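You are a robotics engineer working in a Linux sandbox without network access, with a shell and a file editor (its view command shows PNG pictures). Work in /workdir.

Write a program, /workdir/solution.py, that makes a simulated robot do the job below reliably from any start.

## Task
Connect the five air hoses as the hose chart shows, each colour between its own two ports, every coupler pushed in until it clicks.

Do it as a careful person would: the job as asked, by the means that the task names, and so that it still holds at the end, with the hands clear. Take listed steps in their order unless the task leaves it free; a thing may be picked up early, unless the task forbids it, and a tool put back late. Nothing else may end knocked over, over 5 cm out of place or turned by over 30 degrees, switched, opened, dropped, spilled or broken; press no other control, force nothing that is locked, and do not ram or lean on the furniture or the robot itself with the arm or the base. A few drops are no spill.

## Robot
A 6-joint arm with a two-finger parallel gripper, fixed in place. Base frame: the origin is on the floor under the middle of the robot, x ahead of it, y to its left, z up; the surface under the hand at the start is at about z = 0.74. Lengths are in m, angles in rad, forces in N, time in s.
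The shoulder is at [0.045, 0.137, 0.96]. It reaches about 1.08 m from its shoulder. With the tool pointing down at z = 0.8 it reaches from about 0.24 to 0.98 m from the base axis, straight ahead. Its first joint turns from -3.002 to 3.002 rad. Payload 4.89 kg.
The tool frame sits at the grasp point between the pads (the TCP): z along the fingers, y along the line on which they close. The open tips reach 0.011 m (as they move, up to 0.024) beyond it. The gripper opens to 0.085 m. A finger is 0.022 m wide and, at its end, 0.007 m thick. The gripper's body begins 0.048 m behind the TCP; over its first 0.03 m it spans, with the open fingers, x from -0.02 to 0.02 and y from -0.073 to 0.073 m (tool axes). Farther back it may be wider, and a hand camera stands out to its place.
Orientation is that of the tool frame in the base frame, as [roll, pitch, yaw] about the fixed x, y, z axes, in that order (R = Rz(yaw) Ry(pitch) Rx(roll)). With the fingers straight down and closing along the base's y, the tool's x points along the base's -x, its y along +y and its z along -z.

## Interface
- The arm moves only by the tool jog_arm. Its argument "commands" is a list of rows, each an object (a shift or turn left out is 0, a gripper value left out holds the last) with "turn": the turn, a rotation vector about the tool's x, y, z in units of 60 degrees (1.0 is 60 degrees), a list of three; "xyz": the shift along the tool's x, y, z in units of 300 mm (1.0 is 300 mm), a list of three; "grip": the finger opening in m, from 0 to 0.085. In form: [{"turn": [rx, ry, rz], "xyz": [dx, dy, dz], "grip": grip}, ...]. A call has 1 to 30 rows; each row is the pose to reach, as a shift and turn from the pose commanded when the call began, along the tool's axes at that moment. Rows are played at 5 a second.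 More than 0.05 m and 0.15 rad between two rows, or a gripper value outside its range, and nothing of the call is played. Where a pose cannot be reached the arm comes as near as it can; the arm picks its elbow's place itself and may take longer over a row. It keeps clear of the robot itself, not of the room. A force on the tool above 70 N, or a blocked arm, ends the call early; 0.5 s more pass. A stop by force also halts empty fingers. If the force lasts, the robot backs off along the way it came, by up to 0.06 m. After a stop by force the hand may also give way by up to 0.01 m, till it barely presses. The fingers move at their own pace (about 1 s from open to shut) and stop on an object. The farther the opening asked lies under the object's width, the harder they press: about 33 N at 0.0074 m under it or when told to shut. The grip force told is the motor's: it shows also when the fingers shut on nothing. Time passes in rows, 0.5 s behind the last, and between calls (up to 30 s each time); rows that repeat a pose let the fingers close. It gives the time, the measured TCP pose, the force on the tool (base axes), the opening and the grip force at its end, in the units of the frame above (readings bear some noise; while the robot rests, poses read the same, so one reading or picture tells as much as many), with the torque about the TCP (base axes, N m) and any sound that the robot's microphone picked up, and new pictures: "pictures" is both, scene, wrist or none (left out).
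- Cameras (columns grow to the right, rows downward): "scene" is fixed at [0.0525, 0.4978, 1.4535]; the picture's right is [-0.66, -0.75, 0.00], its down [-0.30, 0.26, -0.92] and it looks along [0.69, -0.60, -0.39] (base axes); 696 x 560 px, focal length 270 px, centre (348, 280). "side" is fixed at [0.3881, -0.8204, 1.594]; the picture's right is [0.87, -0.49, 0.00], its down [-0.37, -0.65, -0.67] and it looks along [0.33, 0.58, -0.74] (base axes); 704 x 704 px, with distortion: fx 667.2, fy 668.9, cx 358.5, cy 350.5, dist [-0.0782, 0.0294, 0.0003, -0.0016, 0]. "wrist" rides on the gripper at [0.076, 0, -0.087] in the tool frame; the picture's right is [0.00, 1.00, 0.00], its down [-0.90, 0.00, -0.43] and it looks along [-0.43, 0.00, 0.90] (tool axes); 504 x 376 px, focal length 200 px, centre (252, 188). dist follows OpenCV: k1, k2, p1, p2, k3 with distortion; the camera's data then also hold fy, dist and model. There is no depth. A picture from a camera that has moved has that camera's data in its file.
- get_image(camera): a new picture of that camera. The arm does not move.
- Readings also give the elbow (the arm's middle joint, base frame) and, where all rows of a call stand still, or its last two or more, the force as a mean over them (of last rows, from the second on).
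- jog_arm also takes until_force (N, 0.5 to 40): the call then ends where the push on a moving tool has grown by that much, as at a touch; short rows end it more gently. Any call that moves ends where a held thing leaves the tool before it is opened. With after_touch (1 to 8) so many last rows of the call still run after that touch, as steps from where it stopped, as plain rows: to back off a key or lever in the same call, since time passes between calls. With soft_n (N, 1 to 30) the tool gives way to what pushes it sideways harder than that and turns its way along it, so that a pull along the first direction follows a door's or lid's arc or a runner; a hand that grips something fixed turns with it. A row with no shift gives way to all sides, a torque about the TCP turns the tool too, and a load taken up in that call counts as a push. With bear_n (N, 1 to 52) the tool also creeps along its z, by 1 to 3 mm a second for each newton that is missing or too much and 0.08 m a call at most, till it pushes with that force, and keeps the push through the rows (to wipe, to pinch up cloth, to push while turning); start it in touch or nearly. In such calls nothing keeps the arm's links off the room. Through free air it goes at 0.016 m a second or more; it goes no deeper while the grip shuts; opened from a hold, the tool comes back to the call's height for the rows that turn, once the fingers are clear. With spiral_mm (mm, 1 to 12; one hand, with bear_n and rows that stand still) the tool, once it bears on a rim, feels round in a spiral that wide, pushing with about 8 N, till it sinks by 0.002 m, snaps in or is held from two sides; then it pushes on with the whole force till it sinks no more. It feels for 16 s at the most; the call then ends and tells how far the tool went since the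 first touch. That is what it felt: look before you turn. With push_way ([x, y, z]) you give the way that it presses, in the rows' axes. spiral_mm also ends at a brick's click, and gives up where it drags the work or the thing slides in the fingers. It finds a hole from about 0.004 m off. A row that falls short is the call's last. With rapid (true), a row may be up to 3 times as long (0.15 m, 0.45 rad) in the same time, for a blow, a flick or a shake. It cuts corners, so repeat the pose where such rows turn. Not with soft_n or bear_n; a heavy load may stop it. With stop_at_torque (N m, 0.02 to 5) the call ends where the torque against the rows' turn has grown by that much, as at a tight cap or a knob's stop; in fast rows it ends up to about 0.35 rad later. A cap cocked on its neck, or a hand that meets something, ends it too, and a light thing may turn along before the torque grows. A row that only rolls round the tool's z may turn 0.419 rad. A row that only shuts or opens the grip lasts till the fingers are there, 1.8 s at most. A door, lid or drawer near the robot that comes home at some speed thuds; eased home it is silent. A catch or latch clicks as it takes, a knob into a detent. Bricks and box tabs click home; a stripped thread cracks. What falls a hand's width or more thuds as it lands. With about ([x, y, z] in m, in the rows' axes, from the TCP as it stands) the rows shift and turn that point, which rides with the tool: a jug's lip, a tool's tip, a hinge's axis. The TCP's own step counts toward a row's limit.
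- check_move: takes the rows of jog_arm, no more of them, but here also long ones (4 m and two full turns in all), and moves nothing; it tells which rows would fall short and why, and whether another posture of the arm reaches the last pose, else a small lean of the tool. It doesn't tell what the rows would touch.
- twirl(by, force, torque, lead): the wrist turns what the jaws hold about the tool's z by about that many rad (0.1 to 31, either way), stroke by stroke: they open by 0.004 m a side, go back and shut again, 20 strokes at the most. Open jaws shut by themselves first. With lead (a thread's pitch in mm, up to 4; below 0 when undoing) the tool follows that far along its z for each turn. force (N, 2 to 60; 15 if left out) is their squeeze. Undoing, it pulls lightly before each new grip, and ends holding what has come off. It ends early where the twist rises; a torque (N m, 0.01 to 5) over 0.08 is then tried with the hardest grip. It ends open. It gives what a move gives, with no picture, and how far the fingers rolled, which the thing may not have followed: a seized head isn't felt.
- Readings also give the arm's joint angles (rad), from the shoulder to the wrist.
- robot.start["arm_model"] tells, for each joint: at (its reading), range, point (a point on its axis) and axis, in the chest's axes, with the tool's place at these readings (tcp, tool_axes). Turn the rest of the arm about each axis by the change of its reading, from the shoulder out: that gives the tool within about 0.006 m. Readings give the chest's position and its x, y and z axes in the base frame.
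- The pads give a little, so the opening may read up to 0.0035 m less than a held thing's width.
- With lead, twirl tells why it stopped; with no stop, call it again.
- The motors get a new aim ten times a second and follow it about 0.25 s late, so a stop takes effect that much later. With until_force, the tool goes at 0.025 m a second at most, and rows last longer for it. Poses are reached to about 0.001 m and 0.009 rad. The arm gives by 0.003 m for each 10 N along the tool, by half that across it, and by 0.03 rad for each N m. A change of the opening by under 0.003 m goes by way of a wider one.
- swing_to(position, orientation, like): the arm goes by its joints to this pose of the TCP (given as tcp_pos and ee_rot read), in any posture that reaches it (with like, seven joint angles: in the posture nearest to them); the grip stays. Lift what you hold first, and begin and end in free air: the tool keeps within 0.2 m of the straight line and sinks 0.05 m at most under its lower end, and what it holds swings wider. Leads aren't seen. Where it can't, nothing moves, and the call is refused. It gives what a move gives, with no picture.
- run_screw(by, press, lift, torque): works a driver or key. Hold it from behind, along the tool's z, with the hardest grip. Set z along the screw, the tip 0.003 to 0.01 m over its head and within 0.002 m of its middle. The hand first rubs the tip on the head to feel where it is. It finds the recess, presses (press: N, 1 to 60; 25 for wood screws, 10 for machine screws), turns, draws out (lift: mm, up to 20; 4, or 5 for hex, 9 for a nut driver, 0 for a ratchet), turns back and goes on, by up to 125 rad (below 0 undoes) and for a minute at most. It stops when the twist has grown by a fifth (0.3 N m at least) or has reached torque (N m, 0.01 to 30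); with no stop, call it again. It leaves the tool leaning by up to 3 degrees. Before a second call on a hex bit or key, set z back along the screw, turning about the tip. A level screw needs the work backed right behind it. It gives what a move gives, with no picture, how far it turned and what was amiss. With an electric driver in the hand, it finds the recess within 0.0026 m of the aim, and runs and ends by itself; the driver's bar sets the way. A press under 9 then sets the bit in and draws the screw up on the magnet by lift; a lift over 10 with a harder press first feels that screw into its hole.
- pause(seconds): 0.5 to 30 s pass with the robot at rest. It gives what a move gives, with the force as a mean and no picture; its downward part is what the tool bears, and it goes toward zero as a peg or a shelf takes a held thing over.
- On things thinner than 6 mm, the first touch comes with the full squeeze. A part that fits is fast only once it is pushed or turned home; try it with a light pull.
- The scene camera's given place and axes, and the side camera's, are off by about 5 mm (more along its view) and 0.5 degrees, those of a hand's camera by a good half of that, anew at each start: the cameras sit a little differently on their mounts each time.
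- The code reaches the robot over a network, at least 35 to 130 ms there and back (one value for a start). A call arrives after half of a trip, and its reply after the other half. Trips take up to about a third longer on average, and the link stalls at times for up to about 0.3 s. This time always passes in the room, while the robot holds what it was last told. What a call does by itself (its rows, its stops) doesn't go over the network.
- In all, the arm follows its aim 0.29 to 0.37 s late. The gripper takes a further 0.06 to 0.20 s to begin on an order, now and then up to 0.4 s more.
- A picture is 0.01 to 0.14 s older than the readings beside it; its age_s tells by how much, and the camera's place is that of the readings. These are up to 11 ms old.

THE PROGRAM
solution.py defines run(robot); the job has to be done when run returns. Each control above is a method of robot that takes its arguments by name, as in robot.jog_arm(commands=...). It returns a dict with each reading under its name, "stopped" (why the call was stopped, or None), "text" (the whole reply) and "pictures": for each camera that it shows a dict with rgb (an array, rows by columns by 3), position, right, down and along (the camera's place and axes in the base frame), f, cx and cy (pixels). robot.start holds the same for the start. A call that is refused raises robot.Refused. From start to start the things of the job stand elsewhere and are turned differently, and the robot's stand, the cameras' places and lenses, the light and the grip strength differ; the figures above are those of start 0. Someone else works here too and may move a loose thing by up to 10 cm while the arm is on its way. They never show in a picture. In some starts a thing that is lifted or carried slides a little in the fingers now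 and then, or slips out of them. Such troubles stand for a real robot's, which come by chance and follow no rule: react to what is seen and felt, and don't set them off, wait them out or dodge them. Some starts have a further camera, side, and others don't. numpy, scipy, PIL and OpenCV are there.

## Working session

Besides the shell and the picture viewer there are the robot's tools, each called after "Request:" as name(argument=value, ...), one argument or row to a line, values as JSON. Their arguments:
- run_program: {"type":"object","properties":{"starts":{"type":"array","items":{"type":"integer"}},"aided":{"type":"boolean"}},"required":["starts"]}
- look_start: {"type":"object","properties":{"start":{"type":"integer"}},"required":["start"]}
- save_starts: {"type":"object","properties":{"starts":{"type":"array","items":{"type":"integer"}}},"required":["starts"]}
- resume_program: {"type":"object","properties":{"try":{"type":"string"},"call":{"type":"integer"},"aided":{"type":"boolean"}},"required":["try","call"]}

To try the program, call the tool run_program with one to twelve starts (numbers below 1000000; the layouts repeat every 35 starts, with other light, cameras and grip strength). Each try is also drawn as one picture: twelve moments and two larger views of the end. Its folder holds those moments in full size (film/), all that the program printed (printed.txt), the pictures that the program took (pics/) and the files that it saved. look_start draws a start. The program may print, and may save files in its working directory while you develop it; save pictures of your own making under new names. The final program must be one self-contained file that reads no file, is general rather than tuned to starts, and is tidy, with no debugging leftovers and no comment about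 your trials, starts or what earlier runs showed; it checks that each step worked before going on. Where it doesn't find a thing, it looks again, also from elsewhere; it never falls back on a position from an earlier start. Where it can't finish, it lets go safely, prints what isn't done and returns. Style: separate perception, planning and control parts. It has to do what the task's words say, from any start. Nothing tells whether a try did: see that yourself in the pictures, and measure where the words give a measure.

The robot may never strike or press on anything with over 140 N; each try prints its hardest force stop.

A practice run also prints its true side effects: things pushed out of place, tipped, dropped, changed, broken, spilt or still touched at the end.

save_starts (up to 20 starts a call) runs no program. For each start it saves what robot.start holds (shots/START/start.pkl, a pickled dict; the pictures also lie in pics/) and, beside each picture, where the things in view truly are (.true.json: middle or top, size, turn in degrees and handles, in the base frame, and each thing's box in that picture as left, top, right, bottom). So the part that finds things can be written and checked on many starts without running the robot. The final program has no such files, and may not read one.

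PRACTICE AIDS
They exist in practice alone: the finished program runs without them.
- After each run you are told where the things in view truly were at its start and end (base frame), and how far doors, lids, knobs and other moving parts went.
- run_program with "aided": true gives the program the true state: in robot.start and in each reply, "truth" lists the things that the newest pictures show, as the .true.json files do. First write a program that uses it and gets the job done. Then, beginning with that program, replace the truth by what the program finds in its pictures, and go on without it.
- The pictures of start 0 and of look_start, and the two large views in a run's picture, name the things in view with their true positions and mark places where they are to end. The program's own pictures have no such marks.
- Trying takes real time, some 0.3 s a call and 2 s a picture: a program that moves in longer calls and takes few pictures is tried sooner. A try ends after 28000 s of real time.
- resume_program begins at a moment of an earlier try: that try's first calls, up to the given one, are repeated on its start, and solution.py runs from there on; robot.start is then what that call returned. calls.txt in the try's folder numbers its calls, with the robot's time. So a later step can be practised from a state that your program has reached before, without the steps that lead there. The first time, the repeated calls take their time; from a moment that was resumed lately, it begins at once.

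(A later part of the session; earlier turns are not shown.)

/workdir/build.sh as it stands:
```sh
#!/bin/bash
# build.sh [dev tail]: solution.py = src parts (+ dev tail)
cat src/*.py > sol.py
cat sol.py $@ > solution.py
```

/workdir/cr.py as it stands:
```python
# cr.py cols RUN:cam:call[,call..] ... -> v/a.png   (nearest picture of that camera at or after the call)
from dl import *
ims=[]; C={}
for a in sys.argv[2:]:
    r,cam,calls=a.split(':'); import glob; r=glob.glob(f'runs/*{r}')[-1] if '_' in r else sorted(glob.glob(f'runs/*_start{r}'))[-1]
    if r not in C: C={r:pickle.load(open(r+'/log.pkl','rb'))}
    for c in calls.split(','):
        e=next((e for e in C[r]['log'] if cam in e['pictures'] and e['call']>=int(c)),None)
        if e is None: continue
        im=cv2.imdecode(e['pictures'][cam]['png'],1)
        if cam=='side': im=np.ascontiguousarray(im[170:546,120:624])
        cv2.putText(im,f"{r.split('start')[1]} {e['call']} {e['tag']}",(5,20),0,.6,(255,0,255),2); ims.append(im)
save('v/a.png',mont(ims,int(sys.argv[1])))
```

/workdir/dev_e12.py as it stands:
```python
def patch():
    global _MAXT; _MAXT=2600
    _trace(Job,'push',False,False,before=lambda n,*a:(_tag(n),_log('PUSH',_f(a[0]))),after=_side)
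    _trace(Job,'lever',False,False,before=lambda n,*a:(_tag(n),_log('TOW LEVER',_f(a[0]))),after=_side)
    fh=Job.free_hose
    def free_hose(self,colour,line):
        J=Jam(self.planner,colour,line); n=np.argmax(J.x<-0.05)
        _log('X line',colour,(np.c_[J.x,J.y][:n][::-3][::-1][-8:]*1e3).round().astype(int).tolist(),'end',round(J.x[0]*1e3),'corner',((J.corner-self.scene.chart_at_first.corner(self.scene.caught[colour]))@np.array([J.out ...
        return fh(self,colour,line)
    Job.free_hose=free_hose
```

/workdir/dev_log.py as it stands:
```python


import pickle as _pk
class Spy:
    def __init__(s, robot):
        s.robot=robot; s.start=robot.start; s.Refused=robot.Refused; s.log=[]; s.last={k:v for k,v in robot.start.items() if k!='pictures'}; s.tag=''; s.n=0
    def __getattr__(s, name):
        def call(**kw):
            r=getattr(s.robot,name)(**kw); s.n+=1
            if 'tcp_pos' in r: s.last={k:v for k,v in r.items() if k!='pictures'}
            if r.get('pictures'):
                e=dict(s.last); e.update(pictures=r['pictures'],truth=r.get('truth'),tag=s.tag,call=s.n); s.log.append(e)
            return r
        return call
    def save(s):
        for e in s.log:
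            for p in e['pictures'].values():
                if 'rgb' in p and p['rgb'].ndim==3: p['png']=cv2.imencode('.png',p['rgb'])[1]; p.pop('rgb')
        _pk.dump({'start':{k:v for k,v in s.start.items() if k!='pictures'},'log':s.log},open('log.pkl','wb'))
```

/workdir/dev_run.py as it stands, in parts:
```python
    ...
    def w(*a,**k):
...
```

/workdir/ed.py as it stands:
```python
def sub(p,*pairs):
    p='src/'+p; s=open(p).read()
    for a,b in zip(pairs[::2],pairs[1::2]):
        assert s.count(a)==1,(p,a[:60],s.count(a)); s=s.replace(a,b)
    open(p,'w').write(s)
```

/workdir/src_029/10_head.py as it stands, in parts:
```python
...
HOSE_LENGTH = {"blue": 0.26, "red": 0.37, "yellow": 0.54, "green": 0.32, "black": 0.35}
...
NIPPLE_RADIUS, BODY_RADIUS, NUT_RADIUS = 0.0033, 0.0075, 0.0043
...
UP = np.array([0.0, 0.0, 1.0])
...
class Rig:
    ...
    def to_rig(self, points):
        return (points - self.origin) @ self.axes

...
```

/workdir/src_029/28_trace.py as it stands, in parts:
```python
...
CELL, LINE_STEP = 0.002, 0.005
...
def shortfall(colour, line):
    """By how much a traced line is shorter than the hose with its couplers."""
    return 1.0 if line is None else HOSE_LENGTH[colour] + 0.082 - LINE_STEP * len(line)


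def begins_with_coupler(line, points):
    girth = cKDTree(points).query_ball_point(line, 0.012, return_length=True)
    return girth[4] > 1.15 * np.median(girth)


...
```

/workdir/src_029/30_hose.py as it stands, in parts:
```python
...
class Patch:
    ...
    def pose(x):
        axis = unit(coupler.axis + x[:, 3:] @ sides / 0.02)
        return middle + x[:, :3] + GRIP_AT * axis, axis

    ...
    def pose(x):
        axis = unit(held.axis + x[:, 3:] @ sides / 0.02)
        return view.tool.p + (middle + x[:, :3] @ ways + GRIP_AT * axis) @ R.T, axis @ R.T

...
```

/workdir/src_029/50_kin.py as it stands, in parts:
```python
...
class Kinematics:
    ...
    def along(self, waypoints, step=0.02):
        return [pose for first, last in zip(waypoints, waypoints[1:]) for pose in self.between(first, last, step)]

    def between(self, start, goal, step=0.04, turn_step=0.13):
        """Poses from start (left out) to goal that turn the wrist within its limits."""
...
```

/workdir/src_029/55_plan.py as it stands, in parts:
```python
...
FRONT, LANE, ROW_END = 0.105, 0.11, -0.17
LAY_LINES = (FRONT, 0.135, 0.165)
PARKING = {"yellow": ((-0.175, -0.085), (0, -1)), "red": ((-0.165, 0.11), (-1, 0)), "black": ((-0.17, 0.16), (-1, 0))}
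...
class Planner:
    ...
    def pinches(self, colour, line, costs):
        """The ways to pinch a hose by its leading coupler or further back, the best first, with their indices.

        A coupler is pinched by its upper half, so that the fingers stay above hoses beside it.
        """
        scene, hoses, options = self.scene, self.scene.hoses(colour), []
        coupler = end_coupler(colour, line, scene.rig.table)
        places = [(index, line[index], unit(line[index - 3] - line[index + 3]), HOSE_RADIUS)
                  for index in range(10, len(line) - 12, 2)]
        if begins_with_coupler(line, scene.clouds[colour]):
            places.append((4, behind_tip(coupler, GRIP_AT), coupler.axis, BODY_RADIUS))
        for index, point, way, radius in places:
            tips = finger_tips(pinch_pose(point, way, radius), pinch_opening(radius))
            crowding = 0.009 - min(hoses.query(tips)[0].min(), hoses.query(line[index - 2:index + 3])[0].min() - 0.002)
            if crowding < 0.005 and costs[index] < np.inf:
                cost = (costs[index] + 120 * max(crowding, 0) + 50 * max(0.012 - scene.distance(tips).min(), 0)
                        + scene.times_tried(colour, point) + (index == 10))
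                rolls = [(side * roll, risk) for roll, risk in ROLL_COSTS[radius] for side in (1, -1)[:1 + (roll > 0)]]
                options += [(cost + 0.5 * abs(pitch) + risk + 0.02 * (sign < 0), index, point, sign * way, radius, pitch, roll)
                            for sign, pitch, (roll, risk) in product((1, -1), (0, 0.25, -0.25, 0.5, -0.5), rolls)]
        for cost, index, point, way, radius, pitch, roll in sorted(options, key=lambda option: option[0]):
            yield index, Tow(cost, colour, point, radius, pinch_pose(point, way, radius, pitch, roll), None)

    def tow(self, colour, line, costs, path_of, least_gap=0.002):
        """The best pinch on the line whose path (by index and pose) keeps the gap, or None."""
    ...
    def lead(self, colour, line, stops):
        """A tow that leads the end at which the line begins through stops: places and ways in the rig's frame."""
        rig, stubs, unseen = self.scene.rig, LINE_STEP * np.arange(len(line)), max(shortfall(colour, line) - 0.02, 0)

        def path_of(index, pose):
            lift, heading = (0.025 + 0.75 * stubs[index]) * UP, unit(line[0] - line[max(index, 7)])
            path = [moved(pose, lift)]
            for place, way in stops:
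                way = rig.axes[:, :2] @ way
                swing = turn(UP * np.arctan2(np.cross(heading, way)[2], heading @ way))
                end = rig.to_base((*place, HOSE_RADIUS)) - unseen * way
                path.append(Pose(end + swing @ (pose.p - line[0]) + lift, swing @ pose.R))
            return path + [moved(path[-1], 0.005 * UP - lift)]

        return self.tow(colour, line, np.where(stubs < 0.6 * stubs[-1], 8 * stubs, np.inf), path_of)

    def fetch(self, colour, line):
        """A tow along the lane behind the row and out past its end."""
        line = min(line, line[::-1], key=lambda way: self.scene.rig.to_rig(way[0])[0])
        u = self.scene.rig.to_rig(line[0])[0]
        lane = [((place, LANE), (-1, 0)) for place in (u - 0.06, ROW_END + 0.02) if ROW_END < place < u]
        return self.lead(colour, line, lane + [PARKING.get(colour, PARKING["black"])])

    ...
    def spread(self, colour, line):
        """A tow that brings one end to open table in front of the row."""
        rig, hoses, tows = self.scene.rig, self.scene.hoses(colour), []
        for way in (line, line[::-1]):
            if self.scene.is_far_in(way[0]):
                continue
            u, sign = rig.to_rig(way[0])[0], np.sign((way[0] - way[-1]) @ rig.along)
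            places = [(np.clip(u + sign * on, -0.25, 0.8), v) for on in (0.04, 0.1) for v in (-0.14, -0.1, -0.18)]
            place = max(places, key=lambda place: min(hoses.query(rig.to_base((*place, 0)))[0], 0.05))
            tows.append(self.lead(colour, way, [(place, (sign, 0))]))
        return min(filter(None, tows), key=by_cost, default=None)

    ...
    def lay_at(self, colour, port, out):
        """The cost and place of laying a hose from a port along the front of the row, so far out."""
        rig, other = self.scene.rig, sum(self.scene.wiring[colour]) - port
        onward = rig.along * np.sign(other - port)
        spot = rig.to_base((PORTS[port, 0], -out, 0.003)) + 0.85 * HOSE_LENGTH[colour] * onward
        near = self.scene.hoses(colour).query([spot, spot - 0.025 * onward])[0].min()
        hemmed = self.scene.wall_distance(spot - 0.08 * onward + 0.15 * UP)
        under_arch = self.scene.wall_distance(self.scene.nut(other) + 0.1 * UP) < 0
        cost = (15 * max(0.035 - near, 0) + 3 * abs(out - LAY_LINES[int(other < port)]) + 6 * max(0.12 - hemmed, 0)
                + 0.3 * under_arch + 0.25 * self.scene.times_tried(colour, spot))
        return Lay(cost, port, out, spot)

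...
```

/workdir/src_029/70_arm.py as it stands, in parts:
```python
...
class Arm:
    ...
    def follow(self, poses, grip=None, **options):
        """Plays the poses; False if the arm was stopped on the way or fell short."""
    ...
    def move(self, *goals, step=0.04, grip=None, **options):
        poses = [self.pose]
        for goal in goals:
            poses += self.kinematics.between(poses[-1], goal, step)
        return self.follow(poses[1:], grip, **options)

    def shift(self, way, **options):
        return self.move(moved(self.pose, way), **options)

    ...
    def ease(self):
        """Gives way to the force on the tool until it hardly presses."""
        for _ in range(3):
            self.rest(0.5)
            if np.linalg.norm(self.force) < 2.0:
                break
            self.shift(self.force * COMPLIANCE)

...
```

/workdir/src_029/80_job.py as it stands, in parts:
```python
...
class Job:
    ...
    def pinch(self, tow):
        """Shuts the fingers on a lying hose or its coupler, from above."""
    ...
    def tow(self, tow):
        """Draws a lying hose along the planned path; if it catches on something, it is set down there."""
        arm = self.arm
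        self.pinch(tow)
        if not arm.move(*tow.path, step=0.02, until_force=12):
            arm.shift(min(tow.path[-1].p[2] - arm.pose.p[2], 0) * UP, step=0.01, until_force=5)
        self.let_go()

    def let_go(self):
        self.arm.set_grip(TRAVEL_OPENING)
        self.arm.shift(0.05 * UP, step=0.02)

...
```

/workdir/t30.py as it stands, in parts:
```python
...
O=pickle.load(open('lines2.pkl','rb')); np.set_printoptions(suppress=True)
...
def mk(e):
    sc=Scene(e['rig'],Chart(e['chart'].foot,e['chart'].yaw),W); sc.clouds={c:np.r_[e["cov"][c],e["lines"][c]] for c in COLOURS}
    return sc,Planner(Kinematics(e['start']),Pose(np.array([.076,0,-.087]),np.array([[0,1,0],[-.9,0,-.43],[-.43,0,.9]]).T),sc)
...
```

```bash
cd /workdir && for f in runs/0{22,29}_*; do echo -n "${f#runs/} "; awk '/ LAY /{match($0,/p[0-9] \[[^]]*\]/); lay=substr($0,RSTART,RLENGTH); n=1} /inspect/&&n{n=0; if ($0 ~ /yellow/) {s=$0; sub(/.*V\] C\(yellow/,"",s); printf "%s -> %s ", lay, substr(s,1,45)}} END{print ""}' $f/log.txt; done; python cr.py 3 029_start290:wrist:481,483,485,487,489 029_start290:side:457,470
```

```text
022_start180 p6 [ -63. -135.    3.] ->  [-36.3 -61.8   7.5] [-1.    0.03  0.  ] 0.98 p6 [ -63. -165.    3.] ->  [ -17.1 -128.5    7.5] [-0.99 -0.12  0.  ] 0 
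022_start185 
022_start190 p6 [ -63. -135.    3.] ->  [-100.4 -148.8    7.5] [-0.97 -0.25  0.  ] 0 
022_start245 p6 [ -63. -135.    3.] ->  [-98.3 -99.    7.5] [-1.    0.07  0.  ] 0.98 
022_start249 p6 [ -63. -135.    3.] ->  [ -5.  -94.5   7.5] [-0.99 -0.14  0.  ] 0.98 
022_start257 p6 [ -63. -135.    3.] ->  [ -89.5 -109.5    7.5] [-1.    0.03  0.  ] 0 
022_start265 p6 [ -63. -135.    3.] ->  [-94.5 -54.5   7.5] [-0.97  0.23  0.  ] 0.98 
022_start271 p6 [ -63. -135.    3.] ->  [ -95.8 -114.2    7.5] [-1.    0.06  0.  ] 0 
022_start272 p6 [ -63. -135.    3.] ->  [  -3.3 -102.9    3.9] [-0.57 -0.78 -0.25] 0 
022_start274 p6 [ -63. -135.    3.] ->  [  8.6 -73.3   7.5] [-1.   -0.01  0.  ] 0.98 
022_start277 p6 [ -63. -135.    3.] ->  [ -0.5 -72.8   7.5] [-1.    0.03  0.  ] 0.98 
022_start279 p6 [ -63. -135.    3.] ->  [  29.1 -100.2    7.5] [-1.   -0.06  0.  ] 0 
029_start281 p6 [ -63. -135.    3.] ->  [ 33.5 -85.8   7.5] [-1.   -0.04  0.  ] 0.97 
029_start282 p6 [ -63. -135.    3.] ->  [  3.3 -51.6   7.5] [-0.99  0.16  0.  ] 0.97 p6 [ -63. -165.    3.] ->  [ -55.8 -128.3    7.5] [-1.   -0.02  0.  ] 0 
029_start285 p6 [ -63. -135.    3.] ->  [-35.1 -81.3   7.5] [-1.   -0.07  0.  ] 0.98 
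029_start286 p6 [ -63. -135.    3.] ->  [ -53.6 -140.4    7.5] [-0.97 -0.25  0.  ] 0 
029_start287 p6 [ -63. -135.    3.] ->  [-82.8 -69.3   7.5] [-0.94  0.35  0.  ] 0.97 
029_start290 p6 [ -63. -135.    3.] ->  [ -95.8 -110.4    7.5] [-1.   -0.08  0.  ] 0 
029_start295 
029_start299 p6 [ -63. -135.    3.] ->  [  5.9 -51.4   7.5] [-1.    0.09  0.  ] 0.98 p6 [ -63. -165.    3.] ->  [ -58.1 -166.9    7.5] [-1.   -0.05  0.  ] 0 
029_start303 p6 [ -63. -135.    3.] ->  [ -0.2 -49.1   7.5] [-0.95  0.3   0.  ] 0.97 
029_start320 p6 [ -63. -135.    3.] ->  [ 21.2 -46.6   7.5] [-0.99  0.11  0.  ] 0.97 p6 [ -63. -165.    3.] ->  [ -48.2 -149.3    7.5] [-0.99 -0.13  0.  ] 0 
029_start325 p6 [ -63. -135.    3.] ->  [ -92.2 -117.7    7.5] [-1.   -0.06  0.  ] 0 
029_start330 p6 [ -63. -135.    3.] ->  [ -91.1 -144.7    7.5] [-0.99 -0.11  0.  ] 0 
```

View /workdir/v/a.png

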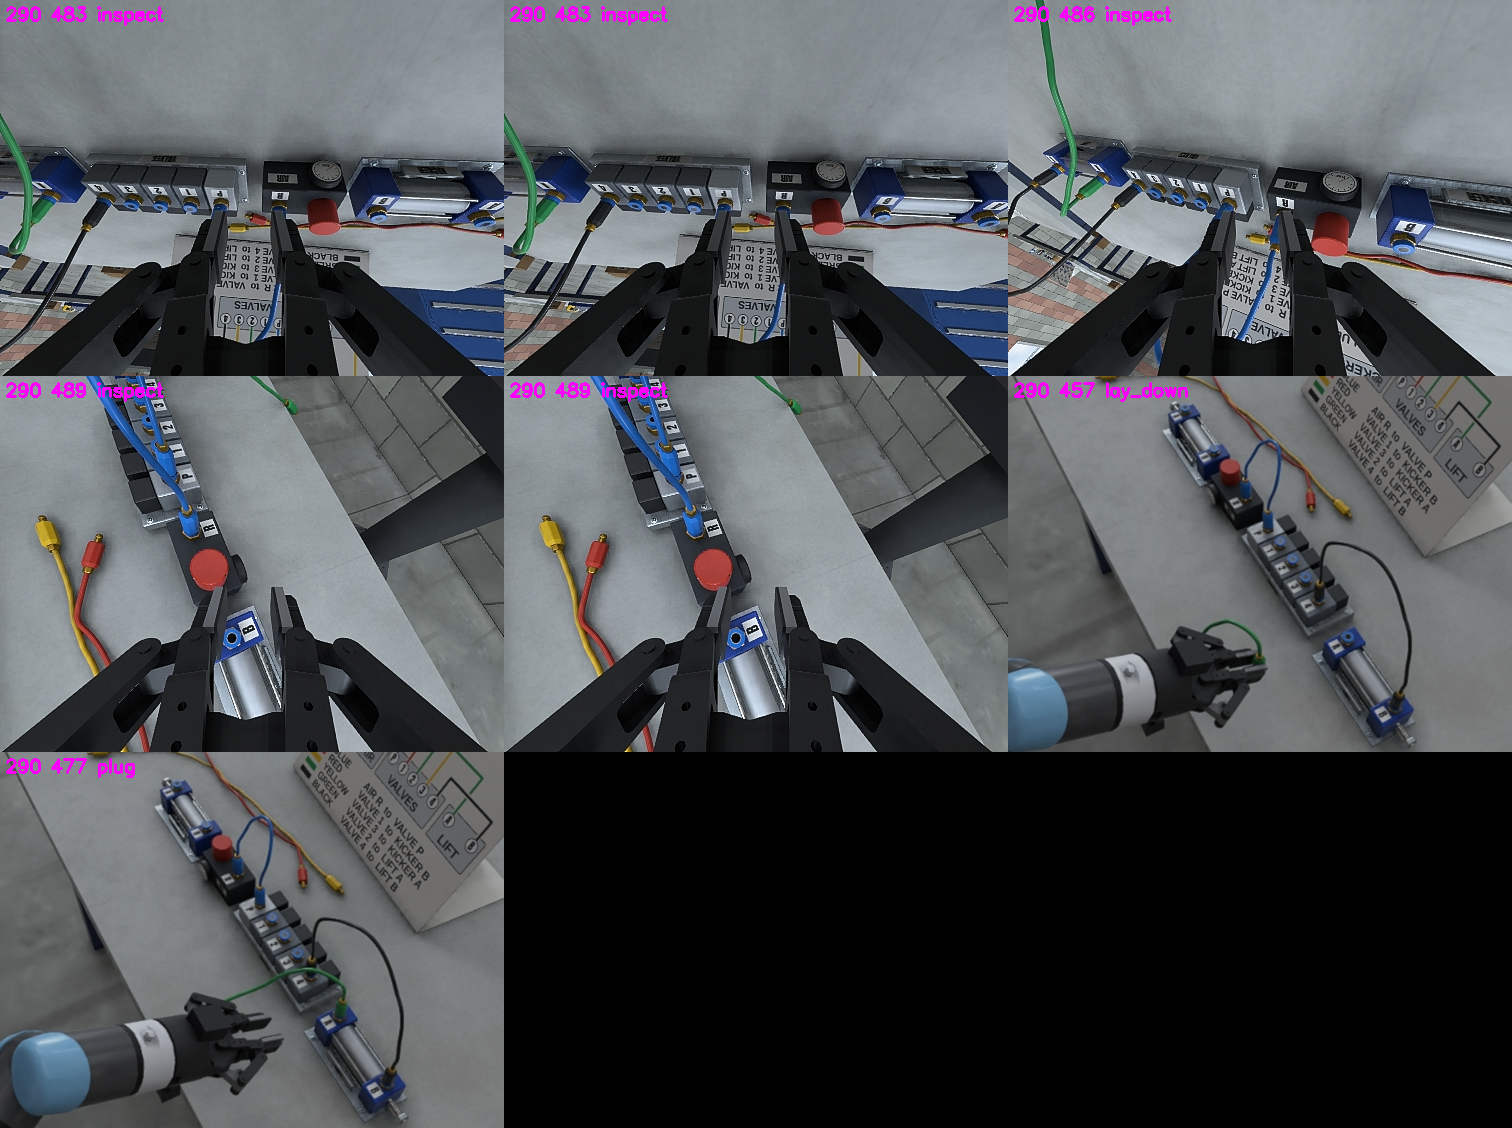

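```bash
cd /workdir && cat > t36.py <<'E'
import sys,re,glob,collections
import numpy as np
R=collections.defaultdict(list)
for d in sys.argv[1:]:
    lay=None
    for l in open(d+'/log.txt'):
        if ' LAY ' in l:
            m=re.search(r'p(\d) \[([^\]]*)\]',l); lay=(int(m[1]),[float(x) for x in m[2].split()])
        elif lay and ' inspect ' in l:
            m=re.search(r'V\] C\((\w+) \[([^\]]*)\]',l); p=[float(x) for x in m[2].split()]
            R[m[1],lay[0],int(lay[1][1])].append((int(p[1]),int(p[0]-lay[1][0]))); lay=None
        elif lay and 'SETBACK' in l: R['miss',lay[0],int(lay[1][1])].append((0,d.split('start')[1])); lay=None
for k in sorted(R): print(k,sorted(v[0] for v in R[k]) if k[0]!='miss' else R[k])
E
python t36.py runs/0{18,19,22,29}_*
```

```text
('black', 7, -135) [-132, -109]
('black', 7, -105) [-102, -102, -101, -99, -99, -98, -96, -96, -96, -96, -95, -91, -91, -90, -89, -89, -88, -87, -87, -87, -85, -85, -85, -84, -83, -80, -79, -76, -75, -74, -68]
('black', 9, -165) [-148, -143, -127]
('black', 9, -135) [-141, -137, -132, -132, -111, -108, -107, -101]
('black', 9, -105) [-88]
('blue', 2, -165) [-132, -130, -130, -130, -130, -128, -127, -127, -125, -124, -120, -106, -106, -81, -79, -72, -71, -71]
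('blue', 2, -135) [-110, -103, -93, -87, -66]
('blue', 2, -105) [-86, -85, -85, -82, -80, -79, -77, -76, -76, -76, -74, -73, -72, -69]
('blue', 3, -135) [-96, -94, -94, -93, -91, -86, -82, -78, -60, -59]
('blue', 3, -105) [-59]
('green', 5, -135) [-96, -91, -89]
('green', 5, -105) [-89, -89, -88, -88, -83, -82, -82, -81, -81, -80, -80, -80, -79, -78, -77, -76, -76, -75, -73, -57]
('green', 8, -165) [-143]
('green', 8, -135) [-141, -122, -119, -113, -113, -110, -108, -107, -107, -107, -107, -104, -102, -102, -99, -94, -94, -90, -89, -89, -87, -87, -83, -82]
('miss', 8, -135) [(0, '290')]
('red', 1, -135) [-138, -138, -137, -136, -135, -135, -133, -133, -132, -132, -128, -127, -127, -124, -123, -123, -121, -121, -121, -119, -119, -119, -119, -118, -118, -118, -117, -117, -116, -116, -116, -116, -115, -115, -114, -113, -113, -112, -112, -111, -111, -110, -110, -105, -104, -89, -75, -66]
('red', 1, -105) [-85]
('red', 4, -135) [-86]
('red', 4, -105) [-161, -68, -48, -45]
('yellow', 0, -135) [-134, -119]
('yellow', 6, -165) [-202, -166, -149, -128, -128, -126]
('yellow', 6, -135) [-148, -144, -140, -138, -127, -121, -117, -114, -110, -109, -108, -102, -100, -99, -96, -94, -87, -85, -81, -73, -72, -72, -69, -61, -54, -51, -51, -49, -49, -46, -45]
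('yellow', 6, -105) [-112, -106, -103, -92, -85, -80, -73, -69, -68, -63, -52]
```

```bash
cd /workdir && python - <<'E'
from ed import sub
sub('55_plan.py','''            if crowding < 0.005 and costs[index] < np.inf:''','''            if (crowding < 0.005 or radius == BODY_RADIUS) and costs[index] < np.inf:''',
'''        rig, stubs, unseen = self.scene.rig, LINE_STEP * np.arange(len(line)), max(shortfall(colour, line) - 0.02, 0)
''','''        rig, stubs = self.scene.rig, LINE_STEP * np.arange(len(line))
        unseen = 0 if begins_with_coupler(line, self.scene.clouds[colour]) else np.clip(shortfall(colour, line) - 0.02, 0, 0.1)
''','''np.where(stubs < 0.6 * stubs[-1], 8 * stubs, np.inf)''','''np.where(stubs < 0.16, 8 * stubs, np.inf)''',
'''np.clip(u + sign * on, -0.25, 0.8)''','''np.clip(u + sign * on, -0.2, 0.8)''',
'''        cost = (15 * max(0.035 - near, 0) + 3 * abs(out - LAY_LINES[int(other < port)]) + 6''','''        usual = LAY_LINES[int(other < port) + (HOSE_LENGTH[colour] > 0.5)]
        cost = (15 * max(0.035 - near, 0) + 3 * abs(out - usual) + 6''',
'''LAY_LINES = (FRONT, 0.135, 0.165)''','''LAY_LINES = (FRONT, 0.135, 0.16)''')
sub('80_job.py','''        """Draws a lying hose along the planned path; if it catches on something, it is set down there."""
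        arm = self.arm
        self.pinch(tow)
        if not arm.move(*tow.path, step=0.02, until_force=12):
            arm.shift(min(tow.path[-1].p[2] - arm.pose.p[2], 0) * UP, step=0.01, until_force=5)
        self.let_go()
''','''        """Draws a lying hose along the planned path; if it keeps catching on something, it is set down there."""
        arm = self.arm
        self.pinch(tow)
        poses = arm.kinematics.along([arm.pose] + tow.path)
        for _ in range(3):
            if arm.follow(poses, until_force=12) or arm.opening < tow.radius:
                break
            arm.ease()
            poses = poses[np.argmin([np.linalg.norm(pose.p - arm.pose.p) for pose in poses]):]
            poses = arm.kinematics.between(arm.pose, poses[0], 0.02) + poses[1:]
        if arm.stopped:
            arm.shift(min(tow.path[-1].p[2] - arm.pose.p[2], 0) * UP, step=0.01, until_force=5)
        self.let_go()
''')
E
grep -h SETBACK runs/0{14,18,19,22,29}_*/log.txt | cut -d' ' -f4- | sort | uniq -c | sort -rn | head -20; grep -H "left the tool" runs/0*/log.txt | cut -c1-80; python - <<'E'
import glob,re,numpy as np
for f in sorted(glob.glob('/workdir/runs/02[29]_*/log.txt')):
    held=None
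    for l in open(f):
        if ' PLUG ' in l: held=re.findall(r'\[([^\]]*)\]',l)
        if ' fit_held ' in l and held:
            m=re.findall(r'\[([^\]]*)\]',l)
            try:
                d=np.linalg.norm(np.array(m[0].split(),float)-np.array(held[0].split(),float))
                if d>4: print(f[14:27],l[:110].strip(),held[0])
            except Exception as e: pass
E
```

```text
     18 a hose cannot be got at
     15 there is no way to the coupler
     14 the coupler is not where it was expected
     12 no coupler can be gripped
      9 a hose is caught under the chart
      8 a finger came down on something
      7 the hose cannot be pinched
      3 there is no way to the port
      3 the coupler did not click in
      3 a hose is not to be seen
      1 the coupler slipped out of the fingers
runs/014_start145/log.txt:543 934 FOLLOW SPIRAL wrist_force: [-0.1, 0.3, 0.8] | 
runs/014_start145/log.txt:543 934     feel_in [] P([393.6   4.5  95.6]) F [0.1 0
runs/014_start171/log.txt:670 1147     shift [[ 0.     0.    -0.015]] P([323.4 -
runs/027_start145/log.txt:139 230 FOLLOW {'until_force': 12} wrist_force: [0.2, 
runs/029_start295/log.txt:653 1122 FOLLOW {'until_force': 12} wrist_force: [-0.6
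022_start185/ 801 1290 fit_held  -> C(red [ 7.1 -0.7 41.6] [0.03 0.58 0.81] 0.73) 14.2  0.  35.9
022_start185/ 823 1317 fit_held  -> C(red [ 0.8 -1.  42.7] [0.02 0.54 0.84] 0.74) 14.2  0.  35.9
022_start185/ 842 1344 fit_held  -> C(red [ 1.3 -0.4 41.9] [-0.04  0.55  0.83] 0.77) 14.2  0.  35.9
022_start185/ 862 1371 fit_held  -> C(red [ 2.7 -0.5 41.7] [-0.02  0.59  0.81] 0.75) 14.2  0.  35.9
022_start185/ 928 1497 fit_held  -> C(red [ 9.8 -0.6 40.3] [0.02 0.67 0.74] 0.71) 13.1  0.  35.9
022_start185/ 945 1523 fit_held  -> C(red [ 2.   0.3 43.3] [-0.01  0.63  0.77] 0.77) 13.1  0.  35.9
022_start185/ 965 1551 fit_held  -> C(red [10.  -0.1 47. ] [0.   0.7  0.71] 0.52) 13.1  0.  35.9
022_start185/ 982 1574 fit_held  -> C(red [10.8 -0.3 49.6] [0.01 0.7  0.71] 0.53) 13.1  0.  35.9
```

```bash
cd /workdir && cat > t37.py <<'E'
import glob,re,sys,numpy as np
n=0
for d in sys.argv[1:]:
    prev={}; ev=[]
    for l in open(d+'/log.txt'):
        if ' TOW ' in l or ' PLUG ' in l or 'SETBACK' in l: ev.append(' '.join(l.split()[2:4])[:16])
        if ' lines ' in l:
            cur={c:np.array([[int(a),int(b)],[int(e),int(f)]]) for c,a,b,e,f in re.findall(r"\('(\w+)', \d+, \[(-?\d+), (-?\d+)\], \[(-?\d+), (-?\d+)\]",l)}
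            for c in ('blu','gre'):
                if c in cur and c in prev:
                    n+=1; dd=min(np.abs(cur[c]-prev[c]).max(),np.abs(cur[c][::-1]-prev[c]).max())
                    if dd>20: print(d[5:],l.split()[0],c,dd,ev)
            prev=cur; ev=[]
print(n)
E
python t37.py runs/01[489]_* runs/02*_* | cut -c1-150
```

```text
019_start235 241 gre 59 ['PLUG blue', 'PLUG blue']Traceback (most recent call last):
  File "/workdir/t37.py", line 5, in <module>
    for l in open(d+'/log.txt'):
             ~~~~^^^^^^^^^^^^^^
FileNotFoundError: [Errno 2] No such file or directory: 'runs/020_start23/log.txt'
```

```bash
cd /workdir && python t37.py $(ls -d runs/01[489]_*/log.txt runs/02*_*/log.txt | xargs -n1 dirname) | cut -c1-150
```

```text
019_start235 241 gre 59 ['PLUG blue', 'PLUG blue']
022_start279 314 gre 28 ['PLUG blue', 'PLUG blue']
029_start287 320 gre 122 ['PLUG blue', 'PLUG blue']
716
```

```bash
cd /workdir && ./build.sh dev_log.py dev_e12.py dev_run.py && python t30.py 2>&1 | cut -c1-140 | grep -E "NONE|Error|9.0 9.0"
```

```text
0 0.73 b280,175 r31,197 y-21,110 | B 0.1 9.0 s60 | R 9.0 9.0 s15 | Y s20 9.0 9.0 s20
1 0.68 b251,193 r71,189 y81,70 | B 0.0 0.0 s15 | R 9.0 9.0 s15 | Y s20 9.0 9.0 NONE
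2 0.68 b272,164 r111,115 y77,169 | B 0.0 0.0 s20 | R 9.0 9.0 s15 | Y s20 9.0 9.0 s20
3 0.63 b270,162 r32,172 y-25,52 | B 0.9 0.0 s15 | R 9.0 9.0 s15 | Y s80 9.0 9.0 s20
4 0.73 b156,57 r83,83 y-18,135 | B 1.5 0.0 s20 | R 9.0 9.0 s15 | Y s20 9.0 9.0 s20
5 0.73 b102,157 r-6,132 y-28,84 | B 0.0 0.7 s20 | R 1.0 9.0 s20 | Y s20 9.0 9.0 s20
6 0.58 b257,177 r91,162 y55,100 | B 0.1 0.0 s15 | R 9.0 9.0 s15 | Y s20 9.0 9.0 NONE
7 0.58 b243,163 r4,146 y137,83 | B 0.0 0.1 s20 | R 9.0 9.0 s15 | Y s20 9.0 9.0 NONE
8 0.68 b186,187 r84,195 y14,152 | B 0.7 0.0 s15 | R 0.5 9.0 s15 | Y s20 9.0 9.0 s20
9 0.68 b312,212 r111,131 y12,161 | B 0.0 0.0 s15 | R 9.0 9.0 s15 | Y s20 9.0 9.0 s20
10 0.78 b210,96 r90,108 y78,213 | B 0.0 0.1 s20 | R 9.0 9.0 s15 | Y NONE 9.0 9.0 NONE
11 0.73 b313,122 r23,184 y-39,58 | B 0.1 0.0 s15 | R 9.0 9.0 s20 | Y s20 9.0 9.0 s20
12 0.73 b289,53 r10,139 y24,97 | B 9.0 0.0 NONE | R 9.0 9.0 s15 | Y s20 9.0 9.0 s20
13 0.68 b200,176 r88,156 y61,68 | B 9.0 0.7 s15 | R 9.0 9.0 s15 | Y s20 9.0 9.0 NONE
14 0.73 b295,142 r65,154 y105,94 | B 1.3 0.1 s15 | R 9.0 9.0 s15 | Y s20 9.0 9.0 NONE
15 0.73 b151,220 r-14,145 y109,174 | B 0.6 0.0 s15 | R 1.1 9.0 s15 | Y s20 9.0 9.0 NONE
16 0.73 b263,156 r105,118 y-7,65 | B 0.0 0.0 s20 | R 9.0 9.0 s15 | Y s20 9.0 9.0 s20
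17 0.73 b283,192 r134,208 y33,80 | B 0.1 0.0 s20 | R 9.0 9.0 s15 | Y s20 9.0 9.0 NONE
18 0.68 b185,114 r47,202 y-64,70 | B 0.0 0.0 s15 | R 9.0 9.0 s15 | Y s20 9.0 9.0 s20
19 0.58 b168,157 r-13,152 y-12,121 | B 0.1 0.0 s60 | R 9.0 9.0 s15 | Y s20 9.0 9.0 s20
20 0.58 b197,169 r102,174 y27,159 | B 1.3 0.0 s20 | R 1.4 9.0 s20 | Y s20 9.0 9.0 NONE
21 0.68 b270,151 r57,153 y9,83 | B 0.9 0.0 s15 | R 1.1 9.0 s15 | Y s20 9.0 9.0 s20
22 0.68 b207,163 r117,199 y34,90 | B 0.7 0.0 s15 | R 9.0 9.0 s20 | Y s20 9.0 9.0 NONE
23 0.58 b216,210 r79,194 y76,80 | B 0.0 0.0 s15 | R 9.0 9.0 s15 | Y s20 9.0 9.0 NONE
24 0.63 b167,100 r15,194 y-5,60 | B 0.0 0.0 s15 | R 1.0 9.0 s15 | Y s20 9.0 9.0 NONE
25 0.73 b165,183 r-25,128 y77,85 | B 0.0 0.7 s15 | R 9.0 9.0 s15 | Y s20 9.0 9.0 NONE
26 0.63 b173,224 r-6,217 y90,164 | B 0.0 0.0 s15 | R 9.0 9.0 s15 | Y s20 9.0 9.0 s20
27 0.73 b188,28 r56,164 y-11,122 | B 9.0 0.0 s60 | R 9.0 9.0 s15 | Y s20 9.0 9.0 NONE
28 0.68 b218,183 r106,162 y92,97 | B 0.1 0.0 s15 | R 9.0 9.0 s15 | Y s20 9.0 9.0 NONE
30 0.68 b430,71 r85,137 y133,87 | B 1.1 0.0 s15 | R 9.0 9.0 s15 | Y s20 9.0 9.0 NONE
31 0.73 b92,190 r-6,174 y-40,113 | B 1.4 0.0 s60 | R 9.0 9.0 s15 | Y s20 9.0 9.0 s20
33 0.78 b290,87 r2,182 y109,79 | B 1.7 0.0 s15 | R 9.0 9.0 s20 | Y s20 9.0 9.0 NONE
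```

```bash
cd /workdir && cat > t38.py <<'E'
from t30 import *
o=[]
for k,e in O.items():
    rig=e['rig']; sc,P=mk(e); L={c:min(l,l[::-1],key=lambda w:rig.to_rig(w[0])[0]) for c,l in e['lines'].items()}
    T=P.fetch('yellow',L['yellow']); o.append(f"{k}:{f(T,L['yellow'])}/{T and round(T.cost,1)}")
print(*o)
E
python t38.py
```

```text
0:s20/0.2 1:s20/0.2 2:s20/0.2 3:s80/0.8 4:s20/0.2 5:s20/0.2 6:s20/0.2 7:s20/0.2 8:s20/0.2 9:s20/0.2 10:s70/1.1 11:s20/0.2 12:s20/0.2 13:s20/0.2 14:s20/0.2 15:s20/0.2 16:s20/0.2 17:s20/0.2 18:s20/0.2 19:s60/0.6 20:s20/0.2 21:s20/0.2 22:s20/0.2 23:s20/0.2 24:s20/0.2 25:s20/0.2 26:s20/0.7 27:s20/0.2 28:s20/0.2 30:s20/0.2 31:s20/0.2 33:s20/0.2
```

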